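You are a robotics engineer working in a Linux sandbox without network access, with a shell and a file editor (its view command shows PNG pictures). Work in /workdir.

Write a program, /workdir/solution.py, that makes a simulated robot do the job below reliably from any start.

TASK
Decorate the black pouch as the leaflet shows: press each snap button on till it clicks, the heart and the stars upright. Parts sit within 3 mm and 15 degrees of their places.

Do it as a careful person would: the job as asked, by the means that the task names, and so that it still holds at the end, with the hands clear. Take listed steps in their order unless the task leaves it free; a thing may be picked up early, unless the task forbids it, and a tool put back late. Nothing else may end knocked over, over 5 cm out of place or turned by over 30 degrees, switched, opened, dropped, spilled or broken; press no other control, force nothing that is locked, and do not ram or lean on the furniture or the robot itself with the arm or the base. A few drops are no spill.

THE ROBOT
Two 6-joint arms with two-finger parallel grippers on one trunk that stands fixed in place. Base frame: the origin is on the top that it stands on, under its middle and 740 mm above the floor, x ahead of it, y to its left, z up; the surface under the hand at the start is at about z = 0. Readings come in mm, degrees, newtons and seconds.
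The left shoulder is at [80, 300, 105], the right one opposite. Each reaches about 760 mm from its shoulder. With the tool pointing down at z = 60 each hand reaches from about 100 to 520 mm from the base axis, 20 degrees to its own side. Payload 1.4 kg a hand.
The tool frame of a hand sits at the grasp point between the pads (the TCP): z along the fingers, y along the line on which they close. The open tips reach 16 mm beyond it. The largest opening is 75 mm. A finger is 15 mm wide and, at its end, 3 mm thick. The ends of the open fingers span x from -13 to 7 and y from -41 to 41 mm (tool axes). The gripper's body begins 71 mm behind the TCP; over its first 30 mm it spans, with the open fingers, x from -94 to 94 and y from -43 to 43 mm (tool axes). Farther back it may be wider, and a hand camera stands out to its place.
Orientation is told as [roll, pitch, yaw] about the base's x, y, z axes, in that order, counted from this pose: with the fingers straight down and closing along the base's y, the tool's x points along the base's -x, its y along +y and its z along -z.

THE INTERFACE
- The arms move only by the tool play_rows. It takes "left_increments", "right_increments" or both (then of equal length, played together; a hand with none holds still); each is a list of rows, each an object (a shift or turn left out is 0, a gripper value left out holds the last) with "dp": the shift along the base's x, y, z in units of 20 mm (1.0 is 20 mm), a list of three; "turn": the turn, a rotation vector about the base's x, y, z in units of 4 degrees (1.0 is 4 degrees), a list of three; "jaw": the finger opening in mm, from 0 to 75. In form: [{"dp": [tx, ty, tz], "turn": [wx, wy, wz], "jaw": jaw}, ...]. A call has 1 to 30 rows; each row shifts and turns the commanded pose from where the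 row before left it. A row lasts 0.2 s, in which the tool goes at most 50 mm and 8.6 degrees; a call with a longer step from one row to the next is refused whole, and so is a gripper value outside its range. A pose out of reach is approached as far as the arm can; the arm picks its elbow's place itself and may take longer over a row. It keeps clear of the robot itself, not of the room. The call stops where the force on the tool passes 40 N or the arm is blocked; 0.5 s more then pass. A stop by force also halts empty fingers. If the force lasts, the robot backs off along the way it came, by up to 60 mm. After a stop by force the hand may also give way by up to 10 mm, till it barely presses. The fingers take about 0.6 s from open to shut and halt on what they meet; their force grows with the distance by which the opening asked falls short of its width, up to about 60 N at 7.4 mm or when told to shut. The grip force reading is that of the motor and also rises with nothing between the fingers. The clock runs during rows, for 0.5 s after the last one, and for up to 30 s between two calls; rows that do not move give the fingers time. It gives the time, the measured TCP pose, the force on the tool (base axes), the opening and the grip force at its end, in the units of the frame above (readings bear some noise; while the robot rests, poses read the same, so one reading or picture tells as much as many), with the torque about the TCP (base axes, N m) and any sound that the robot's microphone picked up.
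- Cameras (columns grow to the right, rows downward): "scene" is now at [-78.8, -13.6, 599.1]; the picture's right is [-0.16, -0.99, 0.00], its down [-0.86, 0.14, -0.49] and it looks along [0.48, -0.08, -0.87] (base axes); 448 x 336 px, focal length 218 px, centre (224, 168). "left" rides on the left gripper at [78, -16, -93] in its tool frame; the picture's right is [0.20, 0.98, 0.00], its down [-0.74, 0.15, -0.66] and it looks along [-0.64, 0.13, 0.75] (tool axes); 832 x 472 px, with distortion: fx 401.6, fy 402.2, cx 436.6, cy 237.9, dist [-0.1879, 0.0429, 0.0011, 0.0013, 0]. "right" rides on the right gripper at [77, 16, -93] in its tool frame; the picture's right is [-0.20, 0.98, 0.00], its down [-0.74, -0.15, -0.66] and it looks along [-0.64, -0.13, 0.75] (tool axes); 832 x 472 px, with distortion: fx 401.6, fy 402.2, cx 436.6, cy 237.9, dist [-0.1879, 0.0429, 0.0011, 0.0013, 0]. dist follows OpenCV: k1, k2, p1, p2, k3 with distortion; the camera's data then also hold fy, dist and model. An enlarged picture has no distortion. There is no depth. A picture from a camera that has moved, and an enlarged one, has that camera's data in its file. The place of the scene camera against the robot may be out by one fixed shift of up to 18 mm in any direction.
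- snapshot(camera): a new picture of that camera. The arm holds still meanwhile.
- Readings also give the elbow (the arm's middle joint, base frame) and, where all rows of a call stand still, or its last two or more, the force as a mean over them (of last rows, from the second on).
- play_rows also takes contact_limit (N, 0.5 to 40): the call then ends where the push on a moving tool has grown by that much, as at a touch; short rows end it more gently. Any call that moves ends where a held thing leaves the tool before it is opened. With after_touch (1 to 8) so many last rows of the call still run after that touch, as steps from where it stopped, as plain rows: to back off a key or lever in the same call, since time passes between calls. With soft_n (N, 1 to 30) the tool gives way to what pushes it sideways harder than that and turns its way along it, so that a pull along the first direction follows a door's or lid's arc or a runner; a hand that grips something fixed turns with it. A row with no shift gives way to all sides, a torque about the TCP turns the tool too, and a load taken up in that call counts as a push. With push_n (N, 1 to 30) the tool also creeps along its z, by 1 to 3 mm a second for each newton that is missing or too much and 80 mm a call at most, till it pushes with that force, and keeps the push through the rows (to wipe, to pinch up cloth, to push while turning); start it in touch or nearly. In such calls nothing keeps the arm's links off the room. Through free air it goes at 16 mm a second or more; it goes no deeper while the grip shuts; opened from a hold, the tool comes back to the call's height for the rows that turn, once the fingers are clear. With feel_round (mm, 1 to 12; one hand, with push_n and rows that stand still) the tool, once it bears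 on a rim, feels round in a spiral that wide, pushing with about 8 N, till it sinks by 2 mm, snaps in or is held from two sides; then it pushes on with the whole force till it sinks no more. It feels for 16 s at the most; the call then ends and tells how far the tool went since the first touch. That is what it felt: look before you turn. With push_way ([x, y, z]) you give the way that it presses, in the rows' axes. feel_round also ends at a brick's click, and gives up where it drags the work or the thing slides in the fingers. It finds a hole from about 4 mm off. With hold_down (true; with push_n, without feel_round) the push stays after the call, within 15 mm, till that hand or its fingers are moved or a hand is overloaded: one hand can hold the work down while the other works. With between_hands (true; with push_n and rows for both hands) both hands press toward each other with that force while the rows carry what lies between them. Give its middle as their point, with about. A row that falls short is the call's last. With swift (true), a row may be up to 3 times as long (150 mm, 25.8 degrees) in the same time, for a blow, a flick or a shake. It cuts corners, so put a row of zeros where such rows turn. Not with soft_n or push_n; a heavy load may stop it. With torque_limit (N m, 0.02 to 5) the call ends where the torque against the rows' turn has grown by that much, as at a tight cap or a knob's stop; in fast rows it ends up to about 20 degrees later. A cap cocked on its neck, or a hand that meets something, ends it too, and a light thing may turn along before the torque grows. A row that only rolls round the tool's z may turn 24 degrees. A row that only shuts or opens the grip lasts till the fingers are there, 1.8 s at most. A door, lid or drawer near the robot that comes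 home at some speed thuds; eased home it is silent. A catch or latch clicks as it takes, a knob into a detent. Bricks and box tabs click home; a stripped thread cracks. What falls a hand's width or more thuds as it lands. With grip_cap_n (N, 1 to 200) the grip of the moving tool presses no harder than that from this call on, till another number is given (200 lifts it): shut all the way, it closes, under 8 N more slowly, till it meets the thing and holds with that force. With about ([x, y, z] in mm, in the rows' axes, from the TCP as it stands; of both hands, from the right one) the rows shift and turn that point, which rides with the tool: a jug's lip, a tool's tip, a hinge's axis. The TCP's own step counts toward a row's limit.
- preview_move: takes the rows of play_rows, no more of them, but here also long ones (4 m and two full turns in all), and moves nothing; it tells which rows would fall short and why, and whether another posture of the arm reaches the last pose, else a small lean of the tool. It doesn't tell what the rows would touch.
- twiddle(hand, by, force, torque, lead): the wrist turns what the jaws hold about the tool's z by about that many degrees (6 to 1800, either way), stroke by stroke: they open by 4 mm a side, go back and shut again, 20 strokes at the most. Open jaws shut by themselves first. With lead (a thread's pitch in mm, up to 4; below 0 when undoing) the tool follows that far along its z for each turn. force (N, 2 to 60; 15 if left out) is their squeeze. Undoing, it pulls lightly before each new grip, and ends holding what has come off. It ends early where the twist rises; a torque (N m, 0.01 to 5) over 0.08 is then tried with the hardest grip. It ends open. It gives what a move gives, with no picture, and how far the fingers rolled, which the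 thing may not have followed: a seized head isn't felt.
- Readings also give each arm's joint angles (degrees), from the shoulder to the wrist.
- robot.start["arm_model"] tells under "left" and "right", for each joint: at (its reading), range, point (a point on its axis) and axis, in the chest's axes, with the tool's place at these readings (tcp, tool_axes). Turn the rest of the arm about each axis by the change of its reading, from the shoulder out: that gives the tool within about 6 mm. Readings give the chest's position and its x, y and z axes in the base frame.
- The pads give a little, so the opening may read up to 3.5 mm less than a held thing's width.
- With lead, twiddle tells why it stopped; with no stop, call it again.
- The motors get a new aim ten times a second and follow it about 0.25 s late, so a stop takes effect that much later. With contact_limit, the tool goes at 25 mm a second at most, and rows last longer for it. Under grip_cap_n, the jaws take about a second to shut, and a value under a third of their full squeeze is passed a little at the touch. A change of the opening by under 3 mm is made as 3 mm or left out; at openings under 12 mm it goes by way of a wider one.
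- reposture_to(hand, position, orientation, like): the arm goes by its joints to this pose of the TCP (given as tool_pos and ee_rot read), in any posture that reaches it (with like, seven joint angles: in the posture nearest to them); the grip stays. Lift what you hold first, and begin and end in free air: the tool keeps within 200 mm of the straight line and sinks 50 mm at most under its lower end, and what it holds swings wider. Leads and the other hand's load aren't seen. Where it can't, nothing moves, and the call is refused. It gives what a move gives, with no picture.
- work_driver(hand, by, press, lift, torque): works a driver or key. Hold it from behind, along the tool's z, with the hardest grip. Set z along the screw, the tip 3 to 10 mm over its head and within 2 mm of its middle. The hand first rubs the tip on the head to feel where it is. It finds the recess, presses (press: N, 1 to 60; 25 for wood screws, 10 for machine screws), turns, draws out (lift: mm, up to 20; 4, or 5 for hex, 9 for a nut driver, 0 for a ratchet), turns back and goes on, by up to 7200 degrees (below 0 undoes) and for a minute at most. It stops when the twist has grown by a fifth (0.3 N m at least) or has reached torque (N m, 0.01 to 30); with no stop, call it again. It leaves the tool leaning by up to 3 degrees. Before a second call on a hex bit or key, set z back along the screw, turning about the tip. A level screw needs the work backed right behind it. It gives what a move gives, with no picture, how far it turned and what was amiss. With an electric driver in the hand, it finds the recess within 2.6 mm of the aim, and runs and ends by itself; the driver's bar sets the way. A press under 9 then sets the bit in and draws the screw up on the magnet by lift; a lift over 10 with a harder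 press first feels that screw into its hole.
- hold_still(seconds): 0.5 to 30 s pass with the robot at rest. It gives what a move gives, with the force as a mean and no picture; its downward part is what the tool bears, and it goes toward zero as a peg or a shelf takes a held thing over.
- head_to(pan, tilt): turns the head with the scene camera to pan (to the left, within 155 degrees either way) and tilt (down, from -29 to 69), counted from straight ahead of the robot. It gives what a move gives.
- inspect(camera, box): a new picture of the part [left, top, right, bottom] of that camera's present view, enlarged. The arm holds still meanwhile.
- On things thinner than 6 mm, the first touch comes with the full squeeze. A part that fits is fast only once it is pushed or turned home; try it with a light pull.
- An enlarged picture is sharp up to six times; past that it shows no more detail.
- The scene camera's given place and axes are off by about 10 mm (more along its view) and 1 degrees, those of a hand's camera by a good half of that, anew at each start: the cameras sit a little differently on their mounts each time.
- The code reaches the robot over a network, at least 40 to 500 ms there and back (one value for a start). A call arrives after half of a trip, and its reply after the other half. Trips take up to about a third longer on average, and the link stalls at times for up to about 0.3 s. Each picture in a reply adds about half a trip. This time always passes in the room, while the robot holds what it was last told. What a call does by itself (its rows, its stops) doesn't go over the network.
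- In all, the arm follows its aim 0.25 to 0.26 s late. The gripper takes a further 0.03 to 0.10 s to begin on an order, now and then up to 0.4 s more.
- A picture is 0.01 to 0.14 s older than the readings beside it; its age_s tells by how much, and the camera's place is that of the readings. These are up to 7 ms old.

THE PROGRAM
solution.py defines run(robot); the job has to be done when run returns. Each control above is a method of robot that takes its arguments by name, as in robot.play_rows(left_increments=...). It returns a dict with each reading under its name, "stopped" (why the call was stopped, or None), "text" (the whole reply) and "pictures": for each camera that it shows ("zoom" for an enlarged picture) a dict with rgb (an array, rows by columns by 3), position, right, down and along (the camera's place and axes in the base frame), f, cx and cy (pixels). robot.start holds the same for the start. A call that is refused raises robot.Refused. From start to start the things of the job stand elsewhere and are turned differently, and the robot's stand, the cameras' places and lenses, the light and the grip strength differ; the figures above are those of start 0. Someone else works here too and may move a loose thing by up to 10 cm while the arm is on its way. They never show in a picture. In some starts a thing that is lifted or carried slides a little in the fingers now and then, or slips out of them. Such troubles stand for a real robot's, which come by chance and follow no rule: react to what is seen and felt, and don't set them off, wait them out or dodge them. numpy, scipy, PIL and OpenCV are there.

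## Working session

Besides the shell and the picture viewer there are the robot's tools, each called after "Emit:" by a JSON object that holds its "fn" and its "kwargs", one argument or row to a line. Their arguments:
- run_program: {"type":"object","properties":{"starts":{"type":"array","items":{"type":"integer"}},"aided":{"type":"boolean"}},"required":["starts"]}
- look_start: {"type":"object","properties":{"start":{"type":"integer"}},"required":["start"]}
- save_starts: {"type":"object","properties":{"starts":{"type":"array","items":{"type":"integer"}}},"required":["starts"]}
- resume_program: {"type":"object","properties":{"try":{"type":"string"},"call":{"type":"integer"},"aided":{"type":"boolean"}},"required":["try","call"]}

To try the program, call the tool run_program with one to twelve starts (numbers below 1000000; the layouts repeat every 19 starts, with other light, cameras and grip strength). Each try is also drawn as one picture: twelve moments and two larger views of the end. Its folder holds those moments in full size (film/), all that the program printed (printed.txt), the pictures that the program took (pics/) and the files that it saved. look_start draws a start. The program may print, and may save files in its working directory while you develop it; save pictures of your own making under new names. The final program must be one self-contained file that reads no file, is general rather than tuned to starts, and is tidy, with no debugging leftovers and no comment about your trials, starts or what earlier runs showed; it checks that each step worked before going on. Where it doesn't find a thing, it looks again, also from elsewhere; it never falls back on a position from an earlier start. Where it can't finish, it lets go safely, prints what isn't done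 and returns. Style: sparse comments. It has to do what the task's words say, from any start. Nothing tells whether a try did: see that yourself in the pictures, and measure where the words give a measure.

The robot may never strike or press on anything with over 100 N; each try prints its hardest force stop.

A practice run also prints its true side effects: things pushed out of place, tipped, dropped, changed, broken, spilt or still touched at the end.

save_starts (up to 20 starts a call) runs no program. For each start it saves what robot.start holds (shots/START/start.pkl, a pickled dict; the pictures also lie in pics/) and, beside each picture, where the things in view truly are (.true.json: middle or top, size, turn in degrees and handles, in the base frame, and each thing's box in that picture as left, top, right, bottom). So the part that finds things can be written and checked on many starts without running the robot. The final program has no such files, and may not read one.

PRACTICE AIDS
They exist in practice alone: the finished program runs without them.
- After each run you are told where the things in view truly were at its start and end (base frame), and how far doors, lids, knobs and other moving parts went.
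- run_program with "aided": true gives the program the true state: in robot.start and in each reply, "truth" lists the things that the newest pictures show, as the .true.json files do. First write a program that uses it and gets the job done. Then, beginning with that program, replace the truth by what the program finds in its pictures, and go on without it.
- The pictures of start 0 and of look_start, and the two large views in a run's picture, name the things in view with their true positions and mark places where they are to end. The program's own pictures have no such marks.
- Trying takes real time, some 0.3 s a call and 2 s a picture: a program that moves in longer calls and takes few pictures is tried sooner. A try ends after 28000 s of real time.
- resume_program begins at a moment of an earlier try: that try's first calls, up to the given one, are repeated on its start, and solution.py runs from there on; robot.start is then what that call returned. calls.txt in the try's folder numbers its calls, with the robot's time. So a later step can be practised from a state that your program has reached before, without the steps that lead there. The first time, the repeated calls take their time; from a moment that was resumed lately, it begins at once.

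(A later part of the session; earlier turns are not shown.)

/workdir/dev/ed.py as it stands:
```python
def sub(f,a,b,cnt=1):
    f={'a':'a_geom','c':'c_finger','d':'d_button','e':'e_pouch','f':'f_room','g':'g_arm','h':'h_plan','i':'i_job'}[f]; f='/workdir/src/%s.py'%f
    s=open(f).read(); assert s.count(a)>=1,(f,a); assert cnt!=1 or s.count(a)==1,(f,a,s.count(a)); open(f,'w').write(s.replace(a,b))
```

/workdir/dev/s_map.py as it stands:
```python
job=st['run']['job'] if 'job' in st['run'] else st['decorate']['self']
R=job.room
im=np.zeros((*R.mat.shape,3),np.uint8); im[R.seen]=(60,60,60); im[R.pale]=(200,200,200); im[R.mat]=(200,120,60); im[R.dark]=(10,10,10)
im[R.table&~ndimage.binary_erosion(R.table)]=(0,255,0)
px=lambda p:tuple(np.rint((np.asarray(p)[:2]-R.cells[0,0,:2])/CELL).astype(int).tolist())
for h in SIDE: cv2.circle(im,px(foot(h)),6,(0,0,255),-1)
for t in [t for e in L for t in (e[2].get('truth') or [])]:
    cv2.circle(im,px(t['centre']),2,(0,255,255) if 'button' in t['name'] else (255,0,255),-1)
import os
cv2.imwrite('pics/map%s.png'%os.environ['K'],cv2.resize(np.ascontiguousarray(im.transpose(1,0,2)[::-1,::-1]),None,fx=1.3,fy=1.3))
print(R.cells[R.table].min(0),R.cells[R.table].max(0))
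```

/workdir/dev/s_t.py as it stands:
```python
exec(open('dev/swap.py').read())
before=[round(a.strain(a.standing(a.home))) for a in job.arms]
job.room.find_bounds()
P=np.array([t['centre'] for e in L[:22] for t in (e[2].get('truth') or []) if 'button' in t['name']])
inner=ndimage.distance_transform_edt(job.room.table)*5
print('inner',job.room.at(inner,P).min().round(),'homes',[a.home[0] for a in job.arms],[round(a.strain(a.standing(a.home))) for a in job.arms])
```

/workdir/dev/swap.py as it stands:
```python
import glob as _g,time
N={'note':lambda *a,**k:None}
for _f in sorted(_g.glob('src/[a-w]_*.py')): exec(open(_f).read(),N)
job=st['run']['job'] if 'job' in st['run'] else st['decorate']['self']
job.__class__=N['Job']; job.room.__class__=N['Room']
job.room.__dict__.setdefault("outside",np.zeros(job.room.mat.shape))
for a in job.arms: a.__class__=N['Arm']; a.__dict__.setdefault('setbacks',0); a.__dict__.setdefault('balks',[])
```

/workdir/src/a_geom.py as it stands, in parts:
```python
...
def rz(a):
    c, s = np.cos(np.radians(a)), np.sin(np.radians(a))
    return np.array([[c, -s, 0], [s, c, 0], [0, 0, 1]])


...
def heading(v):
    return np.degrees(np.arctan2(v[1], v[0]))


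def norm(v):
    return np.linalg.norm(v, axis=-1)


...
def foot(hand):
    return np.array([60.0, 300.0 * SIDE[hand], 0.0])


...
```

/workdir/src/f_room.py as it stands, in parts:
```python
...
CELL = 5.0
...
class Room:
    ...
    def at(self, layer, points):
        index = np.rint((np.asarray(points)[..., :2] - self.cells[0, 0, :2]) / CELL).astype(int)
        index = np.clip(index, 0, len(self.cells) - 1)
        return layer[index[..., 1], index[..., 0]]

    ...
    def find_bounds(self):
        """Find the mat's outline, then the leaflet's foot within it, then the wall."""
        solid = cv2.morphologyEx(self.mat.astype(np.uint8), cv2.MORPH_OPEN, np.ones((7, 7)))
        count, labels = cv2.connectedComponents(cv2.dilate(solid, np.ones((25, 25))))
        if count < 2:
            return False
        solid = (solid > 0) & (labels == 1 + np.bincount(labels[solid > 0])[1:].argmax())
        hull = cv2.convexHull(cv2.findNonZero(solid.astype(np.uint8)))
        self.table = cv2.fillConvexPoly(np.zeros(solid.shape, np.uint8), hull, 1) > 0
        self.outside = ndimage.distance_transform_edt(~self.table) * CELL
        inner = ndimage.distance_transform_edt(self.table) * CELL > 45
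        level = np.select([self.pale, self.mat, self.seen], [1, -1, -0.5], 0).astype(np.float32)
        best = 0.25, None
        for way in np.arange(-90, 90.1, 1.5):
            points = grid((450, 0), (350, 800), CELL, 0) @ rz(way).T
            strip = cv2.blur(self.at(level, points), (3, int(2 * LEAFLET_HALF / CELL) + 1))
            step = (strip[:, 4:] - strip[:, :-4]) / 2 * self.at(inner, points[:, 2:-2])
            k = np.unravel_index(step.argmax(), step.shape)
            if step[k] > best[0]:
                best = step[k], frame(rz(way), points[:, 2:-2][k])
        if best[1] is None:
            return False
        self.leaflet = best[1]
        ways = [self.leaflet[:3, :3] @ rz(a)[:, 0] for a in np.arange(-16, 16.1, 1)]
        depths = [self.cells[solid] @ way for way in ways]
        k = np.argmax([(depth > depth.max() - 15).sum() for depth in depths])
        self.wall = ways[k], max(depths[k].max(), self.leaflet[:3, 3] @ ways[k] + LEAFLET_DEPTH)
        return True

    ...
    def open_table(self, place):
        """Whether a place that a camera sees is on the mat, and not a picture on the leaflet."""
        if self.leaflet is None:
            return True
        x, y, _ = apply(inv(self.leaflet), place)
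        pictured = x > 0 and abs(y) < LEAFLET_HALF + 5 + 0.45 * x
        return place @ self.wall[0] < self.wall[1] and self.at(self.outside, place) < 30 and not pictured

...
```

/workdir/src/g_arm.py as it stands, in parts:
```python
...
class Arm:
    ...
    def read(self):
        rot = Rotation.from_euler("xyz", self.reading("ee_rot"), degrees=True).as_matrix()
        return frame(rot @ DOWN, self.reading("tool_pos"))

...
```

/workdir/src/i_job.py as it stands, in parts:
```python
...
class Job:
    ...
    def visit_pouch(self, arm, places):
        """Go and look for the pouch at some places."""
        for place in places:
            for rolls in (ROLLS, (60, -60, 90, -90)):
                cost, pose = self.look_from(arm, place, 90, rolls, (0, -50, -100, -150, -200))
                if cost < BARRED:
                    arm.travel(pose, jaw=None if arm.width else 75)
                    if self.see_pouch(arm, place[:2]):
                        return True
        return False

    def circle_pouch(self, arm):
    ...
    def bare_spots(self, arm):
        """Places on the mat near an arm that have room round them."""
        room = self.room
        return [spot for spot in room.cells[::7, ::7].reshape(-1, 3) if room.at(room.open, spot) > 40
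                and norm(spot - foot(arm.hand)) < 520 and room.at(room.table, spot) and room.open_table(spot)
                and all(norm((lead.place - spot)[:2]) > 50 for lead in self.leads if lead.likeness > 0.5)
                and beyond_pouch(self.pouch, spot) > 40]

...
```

View /workdir/pics/a.png

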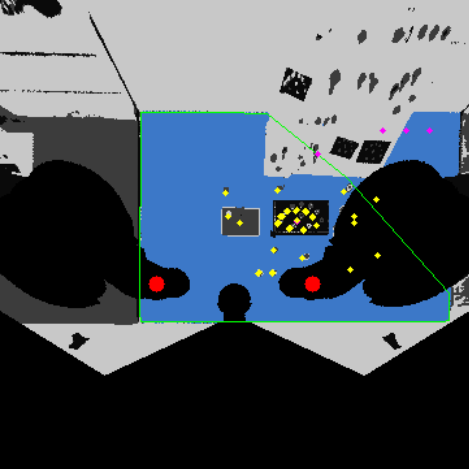

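```bash
cd /workdir && cat > dev/tmp.py <<'E'
exec(open('dev/ed.py').read())
sub('f','''        self.outside = ndimage.distance_transform_edt(~self.table) * CELL
''','')
sub('f','''        return True

    def clearance''','''        level = (self.cells @ rz(heading(ways[k])))[..., :2]
        self.outside = np.maximum(level - level[solid].max(0), level[solid].min(0) - level).max(-1)
        return True

    def clearance''')
sub('f','''"""Find the mat's outline, then the leaflet's foot within it, then the wall."""''','''"""Find the mat's outline, then the leaflet's foot within it, then the wall and the mat's other edges."""''')
sub('i','''and norm(spot - foot(arm.hand)) < 520 and room.at(room.table, spot) and room.open_table(spot)''','''and norm(spot - foot(arm.hand)) < 520 and room.at(room.outside, spot) < -70 and room.open_table(spot)''')
E
python dev/tmp.py; sed -i 's/^inner=.*/inner=-job.room.outside/' dev/s_t.py; for r in runs/028_start{9,21,25,36} runs/022_start{13,18} runs/021_start17; do [ -f $r/log.pkl ] && echo -n "${r:5} " && python dev/replay.py $r dev/s_t.py 21 2>&1 | grep -a inner | cut -d' ' -f2-; done; grep -n "\.table" src/*.py; python dev/build.py e12
```

```text
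028_start9 155.0 homes [np.int64(130), np.int64(-130)] [0, 0]
028_start21 243.0 homes [np.int64(130), np.int64(-130)] [0, 0]
028_start25 203.0 homes [np.int64(130), np.int64(-130)] [0, 0]
028_start36 228.0 homes [np.int64(20), np.int64(-130)] [5, 0]
022_start13 198.0 homes [np.int64(130), np.int64(-130)] [0, 0]
022_start18 137.0 homes [np.int64(130), np.int64(-130)] [0, 0]
021_start17 228.0 homes [np.int64(20), np.int64(-130)] [102, 0]
src/f_room.py:69:        self.table = np.ones_like(self.mat)
src/f_room.py:101:        self.table = cv2.fillConvexPoly(np.zeros(solid.shape, np.uint8), hull, 1) > 0
src/f_room.py:102:        inner = ndimage.distance_transform_edt(self.table) * CELL > 45
src/f_room.py:142:        share = cv2.blur((self.dark & self.table).astype(np.float32), (21, 21))
undefined place in top
2159 lines
```

Emit:
{"fn": "run_program", "kwargs": {
  "starts": [6,25,26,7,13,17,20,22,23,27,28,29],
  "aided": true
}}

```text
start 6: the program ran to its end; ended at 715 s after 454 calls; force stops 0; side effects: none; picture: runs/029_start6/film.png
truly, at the start (base frame, mm): leather pouch middle [346.0, 88.0, 7.0], turned -95.0 degrees; round snap button middle [149.0, 209.0, 8.0], turned -162.0 degrees; star snap button middle [387.0, 399.0, 6.0], turned 74.0 degrees; round snap button middle [401.0, 307.0, 8.0], turned 105.0 degrees; round snap button middle [170.0, -71.0, 8.0], turned -4.0 degrees; round snap button middle [122.0, -18.0, 8.0], turned 62.0 degrees; heart snap button middle [463.0, -141.0, 7.0], turned 111.0 degrees; star snap button middle [201.0, 183.0, 6.0], turned 153.0 degrees; round snap button middle [216.0, -116.0, 8.0], turned -45.0 degrees; spare snap button middle [318.0, 374.0, 17.0], turned -90.0 degrees; button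 board middle [295.0, 330.0, 6.0], turned -90.0 degrees; leaflet middle [557.0, 131.0, 133.0], turned -95.0 degrees; spare snap button middle [318.0, -110.0, 17.0], turned -90.0 degrees; button board middle [295.0, -110.0, 6.0], turned -90.0 degrees; suede tassel middle [649.0, -310.0, 305.0], turned -91.0 degrees; suede tassel middle [649.0, -220.0, 305.0], turned -96.0 degrees
truly, at the end (base frame, mm): leather pouch middle [347.0, 88.0, 7.0], turned -95.0 degrees; round snap button middle [379.0, 52.0, 23.0], turned 102.0 degrees; star snap button middle [308.0, 64.0, 21.0], turned 48.0 degrees; round snap button middle [338.0, 164.0, 23.0], turned -111.0 degrees; round snap button middle [325.0, 14.0, 23.0], turned -134.0 degrees; round snap button middle [385.0, 118.0, 23.0], turned 63.0 degrees; round snap button middle [367.0, 146.0, 23.0], turned 46.0 degrees; round snap button middle [357.0, 27.0, 23.0], turned 146.0 degrees; heart snap button middle [348.0, 88.0, 22.0], turned -94.0 degrees; star snap button middle [313.0, 118.0, 21.0], turned 121.0 degrees; round snap button middle [389.0, 84.0, 23.0], turned 83.0 degrees; button board middle [295.0, 330.0, 6.0], turned -90.0 degrees
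All ten buttons snapped in.
setbacks [(3, 'the left hand has met something'), (3, 'the left hand has met something'), (3, 'the left hand has met something')]

start 25: the program ran to its end; ended at 743 s after 354 calls; force stops 0; side effects: none; picture: runs/029_start25/film.png
truly, at the start (base frame, mm): leather pouch middle [346.0, 88.0, 7.0], turned -95.0 degrees; round snap button middle [149.0, 209.0, 8.0], turned -162.0 degrees; star snap button middle [387.0, 399.0, 6.0], turned 74.0 degrees; round snap button middle [401.0, 307.0, 8.0], turned 105.0 degrees; round snap button middle [170.0, -71.0, 8.0], turned -4.0 degrees; round snap button middle [122.0, -18.0, 8.0], turned 62.0 degrees; heart snap button middle [463.0, -141.0, 7.0], turned 111.0 degrees; star snap button middle [201.0, 183.0, 6.0], turned 153.0 degrees; round snap button middle [216.0, -116.0, 8.0], turned -45.0 degrees; spare snap button middle [318.0, 374.0, 17.0], turned -90.0 degrees; button board middle [295.0, 330.0, 6.0], turned -90.0 degrees; leaflet middle [557.0, 131.0, 133.0], turned -95.0 degrees; spare snap button middle [318.0, -110.0, 17.0], turned -90.0 degrees; button board middle [295.0, -110.0, 6.0], turned -90.0 degrees; suede tassel middle [649.0, -220.0, 305.0], turned -96.0 degrees
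truly, at the end (base frame, mm): leather pouch middle [346.0, 88.0, 7.0], turned -95.0 degrees; star snap button middle [387.0, 399.0, 6.0], turned 74.0 degrees; round snap button middle [139.0, 332.0, 8.0], turned -70.0 degrees; round snap button middle [215.0, 413.0, 8.0], turned -93.0 degrees; round snap button middle [401.0, 307.0, 8.0], turned 105.0 degrees; round snap button middle [170.0, -71.0, 8.0], turned -4.0 degrees; round snap button middle [122.0, -18.0, 8.0], turned 62.0 degrees; heart snap button middle [150.0, -17.0, 7.0], turned 76.0 degrees; round snap button middle [216.0, -116.0, 8.0], turned -45.0 degrees; scrap tray middle [215.0, -615.0, 11.0], turned -90.0 degrees; button board middle [295.0, 330.0, 6.0], turned -90.0 degrees
Stopped: no loose heart button is to be seen.
Not done: the heart button is not on.
Not done: the star button is not on.
Not done: the star button is not on.
Not done: the red button is not on.
Not done: the orange button is not on.
Not done: the yellow button is not on.
Not done: the green button is not on.
Not done: the teal button is not on.
Not done: the blue button is not on.
Not done: the purple button is not on.
setbacks [(0, 'e held thing left the tool; the commanded pose is now the measured one'), (0, 'no loose heart button is to be seen'), (0, 'no loose heart button is to be seen'), (0, 'no loose heart button is to be seen'), (0, 'no loose heart button is to be seen'), (0, 'no loose heart button is to be seen'), (0, 'no loose heart button is to be seen'), (0, 'no loose heart button is to be seen'), (0, 'no loose heart button is to be seen'), (0, 'no loose heart button is to be seen'), (0, 'no loose heart button is to be seen'), (0, 'no loose heart button is to be seen')]

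start 26: the program ran to its end; ended at 863 s after 464 calls; force stops 0; side effects: none; picture: runs/029_start26/film.png
truly, at the start (base frame, mm): leather pouch middle [305.0, 160.0, 7.0], turned -90.0 degrees; round snap button middle [376.0, 304.0, 8.0], turned 40.0 degrees; round snap button middle [407.0, 109.0, 8.0], turned 107.0 degrees; round snap button middle [444.0, 242.0, 8.0], turned -115.0 degrees; round snap button middle [407.0, -103.0, 8.0], turned 111.0 degrees; heart snap button middle [473.0, -142.0, 7.0], turned 113.0 degrees; star snap button middle [182.0, 109.0, 6.0], turned -131.0 degrees; round snap button middle [375.0, -190.0, 8.0], turned 114.0 degrees; button board middle [287.0, 381.0, 6.0], turned -86.0 degrees; spare snap button middle [306.0, 426.0, 17.0], turned -86.0 degrees; leaflet middle [587.0, 115.0, 133.0], turned -90.0 degrees; button board middle [295.0, -60.0, 6.0], turned -90.0 degrees; suede tassel middle [649.0, -260.0, 305.0], turned -91.0 degrees; suede tassel middle [649.0, -350.0, 305.0], turned -86.0 degrees; suede tassel middle [649.0, -170.0, 305.0], turned -96.0 degrees; scrap tray middle [215.0, -565.0, 11.0], turned -90.0 degrees
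truly, at the end (base frame, mm): leather pouch middle [303.0, 158.0, 7.0], turned -91.0 degrees; round snap button middle [338.0, 124.0, 23.0], turned 22.0 degrees; star snap button middle [267.0, 187.0, 21.0], turned 55.0 degrees; round snap button middle [289.0, 233.0, 23.0], turned -123.0 degrees; round snap button middle [286.0, 83.0, 23.0], turned -65.0 degrees; round snap button middle [339.0, 190.0, 23.0], turned 142.0 degrees; round snap button middle [319.0, 217.0, 23.0], turned -135.0 degrees; round snap button middle [316.0, 98.0, 24.0], turned 162.0 degrees; heart snap button middle [304.0, 158.0, 22.0], turned -91.0 degrees; star snap button middle [268.0, 130.0, 21.0], turned -92.0 degrees; round snap button middle [346.0, 157.0, 23.0], turned -177.0 degrees; scrap tray middle [215.0, -565.0, 11.0], turned -90.0 degrees; button board middle [287.0, 386.0, 6.0], turned -87.0 degrees
All ten buttons snapped in.
setbacks []

start 7: the program ran to its end; ended at 802 s after 423 calls; force stops 0; side effects: none; picture: runs/029_start7/film.png
truly, at the start (base frame, mm): leather pouch middle [305.0, 160.0, 7.0], turned -90.0 degrees; round snap button middle [376.0, 304.0, 8.0], turned 40.0 degrees; star snap button middle [272.0, 295.0, 12.0], turned 5.0 degrees; round snap button middle [184.0, 479.0, 8.0], turned -67.0 degrees; round snap button middle [407.0, 109.0, 8.0], turned 107.0 degrees; round snap button middle [444.0, 242.0, 8.0], turned -115.0 degrees; round snap button middle [407.0, -103.0, 8.0], turned 111.0 degrees; heart snap button middle [473.0, -142.0, 7.0], turned 113.0 degrees; star snap button middle [182.0, 109.0, 6.0], turned -131.0 degrees; round snap button middle [375.0, -190.0, 8.0], turned 114.0 degrees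; button board middle [287.0, 381.0, 6.0], turned -86.0 degrees; leaflet middle [587.0, 115.0, 133.0], turned -90.0 degrees; spare snap button middle [318.0, -60.0, 17.0], turned -90.0 degrees; button board middle [295.0, -60.0, 6.0], turned -90.0 degrees; suede tassel middle [649.0, -170.0, 305.0], turned -96.0 degrees
truly, at the end (base frame, mm): leather pouch middle [305.0, 140.0, 7.0], turned -88.0 degrees; round snap button middle [376.0, 304.0, 8.0], turned 40.0 degrees; star snap button middle [281.0, 300.0, 7.0], turned 88.0 degrees; round snap button middle [407.0, 109.0, 8.0], turned 107.0 degrees; round snap button middle [444.0, 242.0, 8.0], turned -115.0 degrees; round snap button middle [407.0, -103.0, 8.0], turned 111.0 degrees; star snap button middle [269.0, 165.0, 21.0], turned -159.0 degrees; round snap button middle [375.0, -190.0, 8.0], turned 114.0 degrees; button board middle [285.0, 384.0, 6.0], turned -88.0 degrees; spare snap button middle [307.0, 428.0, 17.0], turned -87.0 degrees
Stopped: the star button doesn't lie as it did.
Not done: the star button is not on.
Not done: the red button is not on.
Not done: the orange button is not on.
Not done: the yellow button is not on.
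Not done: the green button is not on.
Not done: the teal button is not on.
Not done: the blue button is not on.
Not done: the purple button is not on.
setbacks [(1, "the star button doesn't lie as it did"), (1, "the star button doesn't lie as it did"), (1, "the star button doesn't lie as it did"), (1, "the star button doesn't lie as it did"), (1, "the star button doesn't lie as it did"), (1, 'the left arm fell short of a pose'), (1, "the star button isn't where it was"), (2, "the star button doesn't lie as it did"), (2, "the star button doesn't lie as it did"), (2, 'the left hand has met something'), (2, "the star button doesn't lie as it did"), (2, "the star button doesn't lie as it did")]

start 13: the program ran to its end; ended at 553 s after 367 calls; force stops 0; side effects: none; picture: runs/029_start13/film.png
truly, at the start (base frame, mm): leather pouch middle [305.0, -240.0, 7.0], turned -90.0 degrees; round snap button middle [421.0, -166.0, 8.0], turned 160.0 degrees; star snap button middle [103.0, -93.0, 6.0], turned -54.0 degrees; round snap button middle [103.0, -146.0, 8.0], turned -155.0 degrees; round snap button middle [411.0, 35.0, 8.0], turned 119.0 degrees; round snap button middle [160.0, -262.0, 8.0], turned 140.0 degrees; round snap button middle [114.0, -445.0, 8.0], turned 58.0 degrees; round snap button middle [189.0, -150.0, 8.0], turned 149.0 degrees; heart snap button middle [386.0, -546.0, 7.0], turned 166.0 degrees; star snap button middle [170.0, -551.0, 6.0], turned -44.0 degrees; round snap button middle [415.0, -420.0, 8.0], turned 63.0 degrees; leaflet middle [562.0, -322.0, 133.0], turned -93.0 degrees; spare snap button middle [318.0, -460.0, 17.0], turned -90.0 degrees; button board middle [295.0, -460.0, 6.0],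 turned -90.0 degrees; spare snap button middle [318.0, 24.0, 17.0], turned -90.0 degrees; button board middle [295.0, -20.0, 6.0], turned -90.0 degrees
truly, at the end (base frame, mm): leather pouch middle [303.0, -240.0, 7.0], turned -90.0 degrees; round snap button middle [339.0, -273.0, 23.0], turned 68.0 degrees; star snap button middle [270.0, -212.0, 21.0], turned -90.0 degrees; round snap button middle [289.0, -165.0, 23.0], turned -173.0 degrees; round snap button middle [288.0, -315.0, 23.0], turned 83.0 degrees; round snap button middle [339.0, -207.0, 23.0], turned 139.0 degrees; round snap button middle [319.0, -180.0, 23.0], turned 147.0 degrees; round snap button middle [318.0, -300.0, 23.0], turned 114.0 degrees; heart snap button middle [305.0, -240.0, 22.0], turned -91.0 degrees; star snap button middle [268.0, -266.0, 21.0], turned -16.0 degrees; round snap button middle [346.0, -240.0, 23.0], turned 170.0 degrees; button board middle [295.0, -460.0, 6.0], turned -90.0 degrees; spare snap button middle [318.0, -460.0, 17.0], turned -90.0 degrees
All ten buttons snapped in.
setbacks []

start 17: the program ran to its end; ended at 721 s after 435 calls; force stops 0; side effects: none; picture: runs/029_start17/film.png
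truly, at the start (base frame, mm): leather pouch middle [315.0, -95.0, 7.0], turned -45.0 degrees; round snap button middle [86.0, -82.0, 8.0], turned 136.0 degrees; round snap button middle [101.0, 162.0, 8.0], turned -99.0 degrees; round snap button middle [410.0, -38.0, 8.0], turned -108.0 degrees; round snap button middle [448.0, -89.0, 8.0], turned 19.0 degrees; heart snap button middle [419.0, -343.0, 7.0], turned -4.0 degrees; star snap button middle [467.0, -146.0, 6.0], turned -156.0 degrees; button board middle [463.0, -258.0, 6.0], turned -45.0 degrees; spare snap button middle [479.0, -242.0, 17.0], turned -45.0 degrees; spare snap button middle [137.0, 100.0, 17.0], turned -45.0 degrees; button board middle [152.0, 53.0, 6.0], turned -45.0 degrees; leaflet middle [532.0, 57.0, 133.0], turned -38.0 degrees
truly, at the end (base frame, mm): leather pouch middle [315.0, -96.0, 7.0], turned -45.0 degrees; round snap button middle [364.0, -94.0, 23.0], turned 126.0 degrees; star snap button middle [272.0, -102.0, 21.0], turned -118.0 degrees; round snap button middle [252.0, -53.0, 23.0], turned 75.0 degrees; round snap button middle [358.0, -160.0, 23.0], turned -71.0 degrees; round snap button middle [317.0, -48.0, 23.0], turned -65.0 degrees; round snap button middle [284.0, -43.0, 23.0], turned 118.0 degrees; round snap button middle [368.0, -128.0, 23.0], turned 117.0 degrees; heart snap button middle [317.0, -95.0, 22.0], turned -47.0 degrees; star snap button middle [311.0, -141.0, 21.0], turned -117.0 degrees; round snap button middle [346.0, -66.0, 23.0], turned 70.0 degrees; button board middle [152.0, 53.0, 6.0], turned -45.0 degrees; leaflet middle [532.0, 57.0, 133.0], turned -38.0 degrees
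All ten buttons snapped in.
setbacks [(9, 'the right arm fell short of a pose'), (9, 'the right arm fell short of a pose')]

start 20: the program ran to its end; ended at 690 s after 383 calls; force stops 0; side effects: none; picture: runs/029_start20/film.png
truly, at the start (base frame, mm): leather pouch middle [338.0, 126.0, 7.0], turned -178.0 degrees; round snap button middle [167.0, 286.0, 8.0], turned 18.0 degrees; star snap button middle [464.0, 343.0, 6.0], turned 117.0 degrees; round snap button middle [177.0, -27.0, 8.0], turned -173.0 degrees; round snap button middle [178.0, -242.0, 8.0], turned 53.0 degrees; round snap button middle [416.0, -251.0, 8.0], turned -63.0 degrees; heart snap button middle [186.0, -121.0, 7.0], turned -93.0 degrees; star snap button middle [410.0, -92.0, 6.0], turned 109.0 degrees; spare snap button middle [318.0, 324.0, 17.0], turned -90.0 degrees; button board middle [295.0, 280.0, 6.0], turned -90.0 degrees; button board middle [295.0, -160.0, 6.0], turned -90.0 degrees; suede tassel middle [649.0, -270.0, 305.0], turned -96.0 degrees; suede tassel middle [649.0, -360.0, 305.0], turned -91.0 degrees; suede tassel middle [649.0, -450.0, 305.0], turned -86.0 degrees; leaflet middle [586.0, -1.0, 133.0], turned -88.0 degrees; scrap tray middle [215.0, -665.0, 11.0], turned -90.0 degrees
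truly, at the end (base frame, mm): leather pouch middle [339.0, 127.0, 7.0], turned -179.0 degrees; round snap button middle [307.0, 90.0, 23.0], turned -122.0 degrees; star snap button middle [309.0, 161.0, 21.0], turned 109.0 degrees; round snap button middle [414.0, 143.0, 23.0], turned 32.0 degrees; round snap button middle [264.0, 140.0, 23.0], turned -65.0 degrees; round snap button middle [373.0, 92.0, 23.0], turned -151.0 degrees; round snap button middle [399.0, 113.0, 23.0], turned 39.0 degrees; round snap button middle [280.0, 110.0, 23.0], turned -9.0 degrees; heart snap button middle [339.0, 125.0, 22.0], turned -179.0 degrees; star snap button middle [365.0, 162.0, 21.0], turned 111.0 degrees; round snap button middle [340.0, 84.0, 23.0], turned -40.0 degrees; scrap tray middle [215.0, -665.0, 11.0], turned -90.0 degrees; button board middle [295.0, 280.0, 6.0], turned -90.0 degrees
All ten buttons snapped in.
setbacks []

start 22: the program ran to its end; ended at 665 s after 444 calls; force stops 0; side effects: none; picture: runs/029_start22/film.png
truly, at the start (base frame, mm): leather pouch middle [275.0, 86.0, 7.0], turned 92.0 degrees; round snap button middle [426.0, 319.0, 8.0], turned 16.0 degrees; round snap button middle [395.0, -123.0, 8.0], turned 180.0 degrees; round snap button middle [110.0, -171.0, 8.0], turned 87.0 degrees; heart snap button middle [409.0, -229.0, 7.0], turned -153.0 degrees; star snap button middle [193.0, -241.0, 6.0], turned -90.0 degrees; spare snap button middle [318.0, 324.0, 17.0], turned -90.0 degrees; button board middle [295.0, 280.0, 6.0], turned -90.0 degrees; button board middle [295.0, -160.0, 6.0], turned -90.0 degrees; suede tassel middle [649.0, -270.0, 305.0], turned -96.0 degrees; suede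 tassel middle [649.0, -360.0, 305.0], turned -91.0 degrees; leaflet middle [569.0, 15.0, 133.0], turned -97.0 degrees; suede tassel middle [649.0, -450.0, 305.0], turned -86.0 degrees; scrap tray middle [215.0, -665.0, 11.0], turned -90.0 degrees
truly, at the end (base frame, mm): leather pouch middle [275.0, 86.0, 7.0], turned 92.0 degrees; round snap button middle [238.0, 118.0, 23.0], turned -2.0 degrees; star snap button middle [309.0, 59.0, 21.0], turned 92.0 degrees; round snap button middle [292.0, 11.0, 23.0], turned -180.0 degrees; round snap button middle [287.0, 161.0, 23.0], turned -167.0 degrees; round snap button middle [240.0, 52.0, 23.0], turned -54.0 degrees; round snap button middle [262.0, 26.0, 23.0], turned 76.0 degrees; round snap button middle [258.0, 145.0, 23.0], turned -163.0 degrees; heart snap button middle [273.0, 86.0, 22.0], turned 91.0 degrees; star snap button middle [308.0, 115.0, 21.0], turned 93.0 degrees; round snap button middle [232.0, 84.0, 23.0], turned -106.0 degrees; scrap tray middle [215.0, -665.0, 11.0], turned -90.0 degrees; button board middle [295.0, 280.0, 6.0], turned -90.0 degrees; spare snap button middle [318.0, 324.0, 17.0], turned -90.0 degrees
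All ten buttons snapped in.
setbacks []

start 23: the program ran to its end; ended at 714 s after 431 calls; force stops 0; side effects: none; picture: runs/029_start23/film.png
truly, at the start (base frame, mm): leather pouch middle [305.0, 160.0, 7.0], turned -90.0 degrees; star snap button middle [423.0, 239.0, 6.0], turned 178.0 degrees; round snap button middle [141.0, 452.0, 8.0], turned -7.0 degrees; round snap button middle [392.0, 400.0, 8.0], turned 75.0 degrees; round snap button middle [414.0, 295.0, 8.0], turned 15.0 degrees; round snap button middle [196.0, 23.0, 8.0], turned -85.0 degrees; round snap button middle [141.0, 178.0, 8.0], turned 83.0 degrees; heart snap button middle [417.0, 0.0, 7.0], turned -157.0 degrees; star snap button middle [105.0, 103.0, 6.0], turned 44.0 degrees; round snap button middle [207.0, -97.0, 8.0], turned 82.0 degrees; button board middle [295.0, 380.0, 6.0], turned -90.0 degrees; spare snap button middle [318.0, 424.0, 17.0], turned -90.0 degrees; leaflet middle [566.0, 135.0, 133.0], turned -94.0 degrees; button board middle [295.0, -60.0, 6.0], turned -90.0 degrees; suede tassel middle [649.0, -260.0, 305.0], turned -91.0 degrees; suede tassel middle [649.0, -350.0, 305.0], turned -86.0 degrees
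truly, at the end (base frame, mm): leather pouch middle [305.0, 159.0, 7.0], turned -90.0 degrees; round snap button middle [341.0, 126.0, 23.0], turned -99.0 degrees; star snap button middle [272.0, 187.0, 21.0], turned -91.0 degrees; round snap button middle [290.0, 234.0, 23.0], turned -96.0 degrees; round snap button middle [291.0, 84.0, 23.0], turned 41.0 degrees; round snap button middle [341.0, 192.0, 23.0], turned -75.0 degrees; round snap button middle [320.0, 219.0, 23.0], turned -31.0 degrees; round snap button middle [320.0, 99.0, 23.0], turned 121.0 degrees; heart snap button middle [307.0, 159.0, 22.0], turned -90.0 degrees; star snap button middle [269.0, 132.0, 21.0], turned 55.0 degrees; round snap button middle [348.0, 159.0, 23.0], turned 67.0 degrees; scrap tray middle [215.0, -565.0, 11.0], turned -90.0 degrees; button board middle [295.0, 380.0, 6.0], turned -90.0 degrees
All ten buttons snapped in.
setbacks [(1, 'the held button snapped in before or after the push')]

start 27: the program ran to its end; ended at 693 s after 388 calls; force stops 0; side effects: none; picture: runs/029_start27/film.png
truly, at the start (base frame, mm): leather pouch middle [305.0, 60.0, 7.0], turned -90.0 degrees; round snap button middle [324.0, 442.0, 8.0], turned 111.0 degrees; star snap button middle [402.0, -81.0, 6.0], turned -61.0 degrees; round snap button middle [400.0, 219.0, 8.0], turned -68.0 degrees; round snap button middle [62.0, 163.0, 8.0], turned -108.0 degrees; round snap button middle [183.0, -15.0, 8.0], turned -113.0 degrees; round snap button middle [388.0, -224.0, 8.0], turned -64.0 degrees; round snap button middle [150.0, 132.0, 8.0], turned 85.0 degrees; heart snap button middle [135.0, -10.0, 7.0], turned -166.0 degrees; star snap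 button middle [402.0, 57.0, 6.0], turned -72.0 degrees; round snap button middle [228.0, -129.0, 8.0], turned -170.0 degrees; spare snap button middle [318.0, 324.0, 17.0], turned -90.0 degrees; button board middle [295.0, 280.0, 6.0], turned -90.0 degrees; leaflet middle [547.0, 192.0, 133.0], turned -89.0 degrees; spare snap button middle [318.0, -160.0, 17.0], turned -90.0 degrees; button board middle [295.0, -160.0, 6.0], turned -90.0 degrees
truly, at the end (base frame, mm): leather pouch middle [307.0, 59.0, 7.0], turned -90.0 degrees; round snap button middle [342.0, 26.0, 23.0], turned 72.0 degrees; star snap button middle [272.0, 89.0, 21.0], turned -18.0 degrees; round snap button middle [291.0, -16.0, 23.0], turned 177.0 degrees; round snap button middle [342.0, 92.0, 23.0], turned -78.0 degrees; round snap button middle [321.0, 0.0, 23.0], turned 153.0 degrees; heart snap button middle [308.0, 59.0, 22.0], turned -90.0 degrees; star snap button middle [273.0, 32.0, 21.0], turned -92.0 degrees; round snap button middle [350.0, 59.0, 23.0], turned -28.0 degrees; scrap tray middle [215.0, -665.0, 11.0], turned -90.0 degrees
All ten buttons snapped in.
setbacks []

start 28: the program ran to its end; ended at 637 s after 418 calls; force stops 0; side effects: none; picture: runs/029_start28/film.png
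truly, at the start (base frame, mm): leather pouch middle [305.0, 60.0, 7.0], turned -90.0 degrees; star snap button middle [396.0, 228.0, 6.0], turned -25.0 degrees; round snap button middle [139.0, 136.0, 8.0], turned 41.0 degrees; round snap button middle [69.0, 148.0, 8.0], turned 43.0 degrees; round snap button middle [398.0, 183.0, 8.0], turned -7.0 degrees; round snap button middle [422.0, -60.0, 8.0], turned -22.0 degrees; round snap button middle [352.0, -261.0, 8.0], turned 120.0 degrees; heart snap button middle [183.0, -126.0, 7.0], turned 14.0 degrees; star snap button middle [397.0, -126.0, 6.0], turned 57.0 degrees; round snap button middle [174.0, -23.0, 8.0], turned 29.0 degrees; spare snap button middle [318.0, 324.0, 17.0], turned -90.0 degrees; button board middle [295.0, 280.0, 6.0], turned -90.0 degrees; spare snap button middle [318.0, -160.0, 17.0], turned -90.0 degrees; button board middle [295.0, -160.0, 6.0], turned -90.0 degrees; leaflet middle [572.0, 129.0, 133.0], turned -88.0 degrees; suede tassel middle [649.0, -270.0, 305.0], turned -96.0 degrees
truly, at the end (base frame, mm): leather pouch middle [307.0, 59.0, 7.0], turned -90.0 degrees; round snap button middle [343.0, 26.0, 23.0], turned -132.0 degrees; star snap button middle [271.0, 31.0, 21.0], turned 55.0 degrees; round snap button middle [292.0, 134.0, 23.0], turned 75.0 degrees; round snap button middle [292.0, -17.0, 23.0], turned 132.0 degrees; round snap button middle [343.0, 92.0, 23.0], turned -22.0 degrees; round snap button middle [322.0, 118.0, 23.0], turned 13.0 degrees; round snap button middle [322.0, -1.0, 23.0], turned 138.0 degrees; heart snap button middle [309.0, 59.0, 22.0], turned -90.0 degrees; star snap button middle [271.0, 87.0, 21.0], turned 52.0 degrees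; round snap button middle [350.0, 59.0, 23.0], turned 80.0 degrees; scrap tray middle [215.0, -665.0, 11.0], turned -90.0 degrees; button board middle [295.0, 280.0, 6.0], turned -90.0 degrees; spare snap button middle [318.0, 324.0, 17.0], turned -90.0 degrees
All ten buttons snapped in.
setbacks []

start 29: the program ran to its end; ended at 624 s after 393 calls; force stops 0; side effects: none; picture: runs/029_start29/film.png
truly, at the start (base frame, mm): leather pouch middle [328.0, -41.0, 7.0], turned 180.0 degrees; round snap button middle [334.0, 292.0, 8.0], turned -145.0 degrees; round snap button middle [403.0, 112.0, 8.0], turned -152.0 degrees; round snap button middle [424.0, 223.0, 8.0], turned -19.0 degrees; round snap button middle [398.0, -325.0, 8.0], turned -41.0 degrees; heart snap button middle [369.0, -144.0, 7.0], turned -123.0 degrees; button board middle [295.0, -260.0, 6.0], turned -90.0 degrees; button board middle [295.0, 180.0, 6.0], turned -90.0 degrees; suede tassel middle [649.0, -370.0, 305.0], turned -96.0 degrees; leaflet middle [563.0, 31.0, 133.0], turned -92.0 degrees; suede tassel middle [649.0, -460.0, 305.0], turned -91.0 degrees; suede tassel middle [649.0, -550.0, 305.0], turned -86.0 degrees
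truly, at the end (base frame, mm): leather pouch middle [327.0, -44.0, 7.0], turned 179.0 degrees; round snap button middle [294.0, -79.0, 23.0], turned -19.0 degrees; star snap button middle [300.0, -7.0, 21.0], turned -39.0 degrees; round snap button middle [403.0, -30.0, 23.0], turned 128.0 degrees; round snap button middle [252.0, -28.0, 23.0], turned -152.0 degrees; round snap button middle [359.0, -80.0, 23.0], turned -73.0 degrees; round snap button middle [387.0, -60.0, 23.0], turned -138.0 degrees; round snap button middle [267.0, -58.0, 23.0], turned 83.0 degrees; heart snap button middle [327.0, -46.0, 22.0], turned 178.0 degrees; star snap button middle [355.0, -8.0, 21.0], turned 35.0 degrees; round snap button middle [326.0, -87.0, 23.0], turned -179.0 degrees; button board middle [295.0, -260.0, 6.0], turned -90.0 degrees; button board middle [295.0, 180.0, 6.0], turned -90.0 degrees
All ten buttons snapped in.
setbacks []
```

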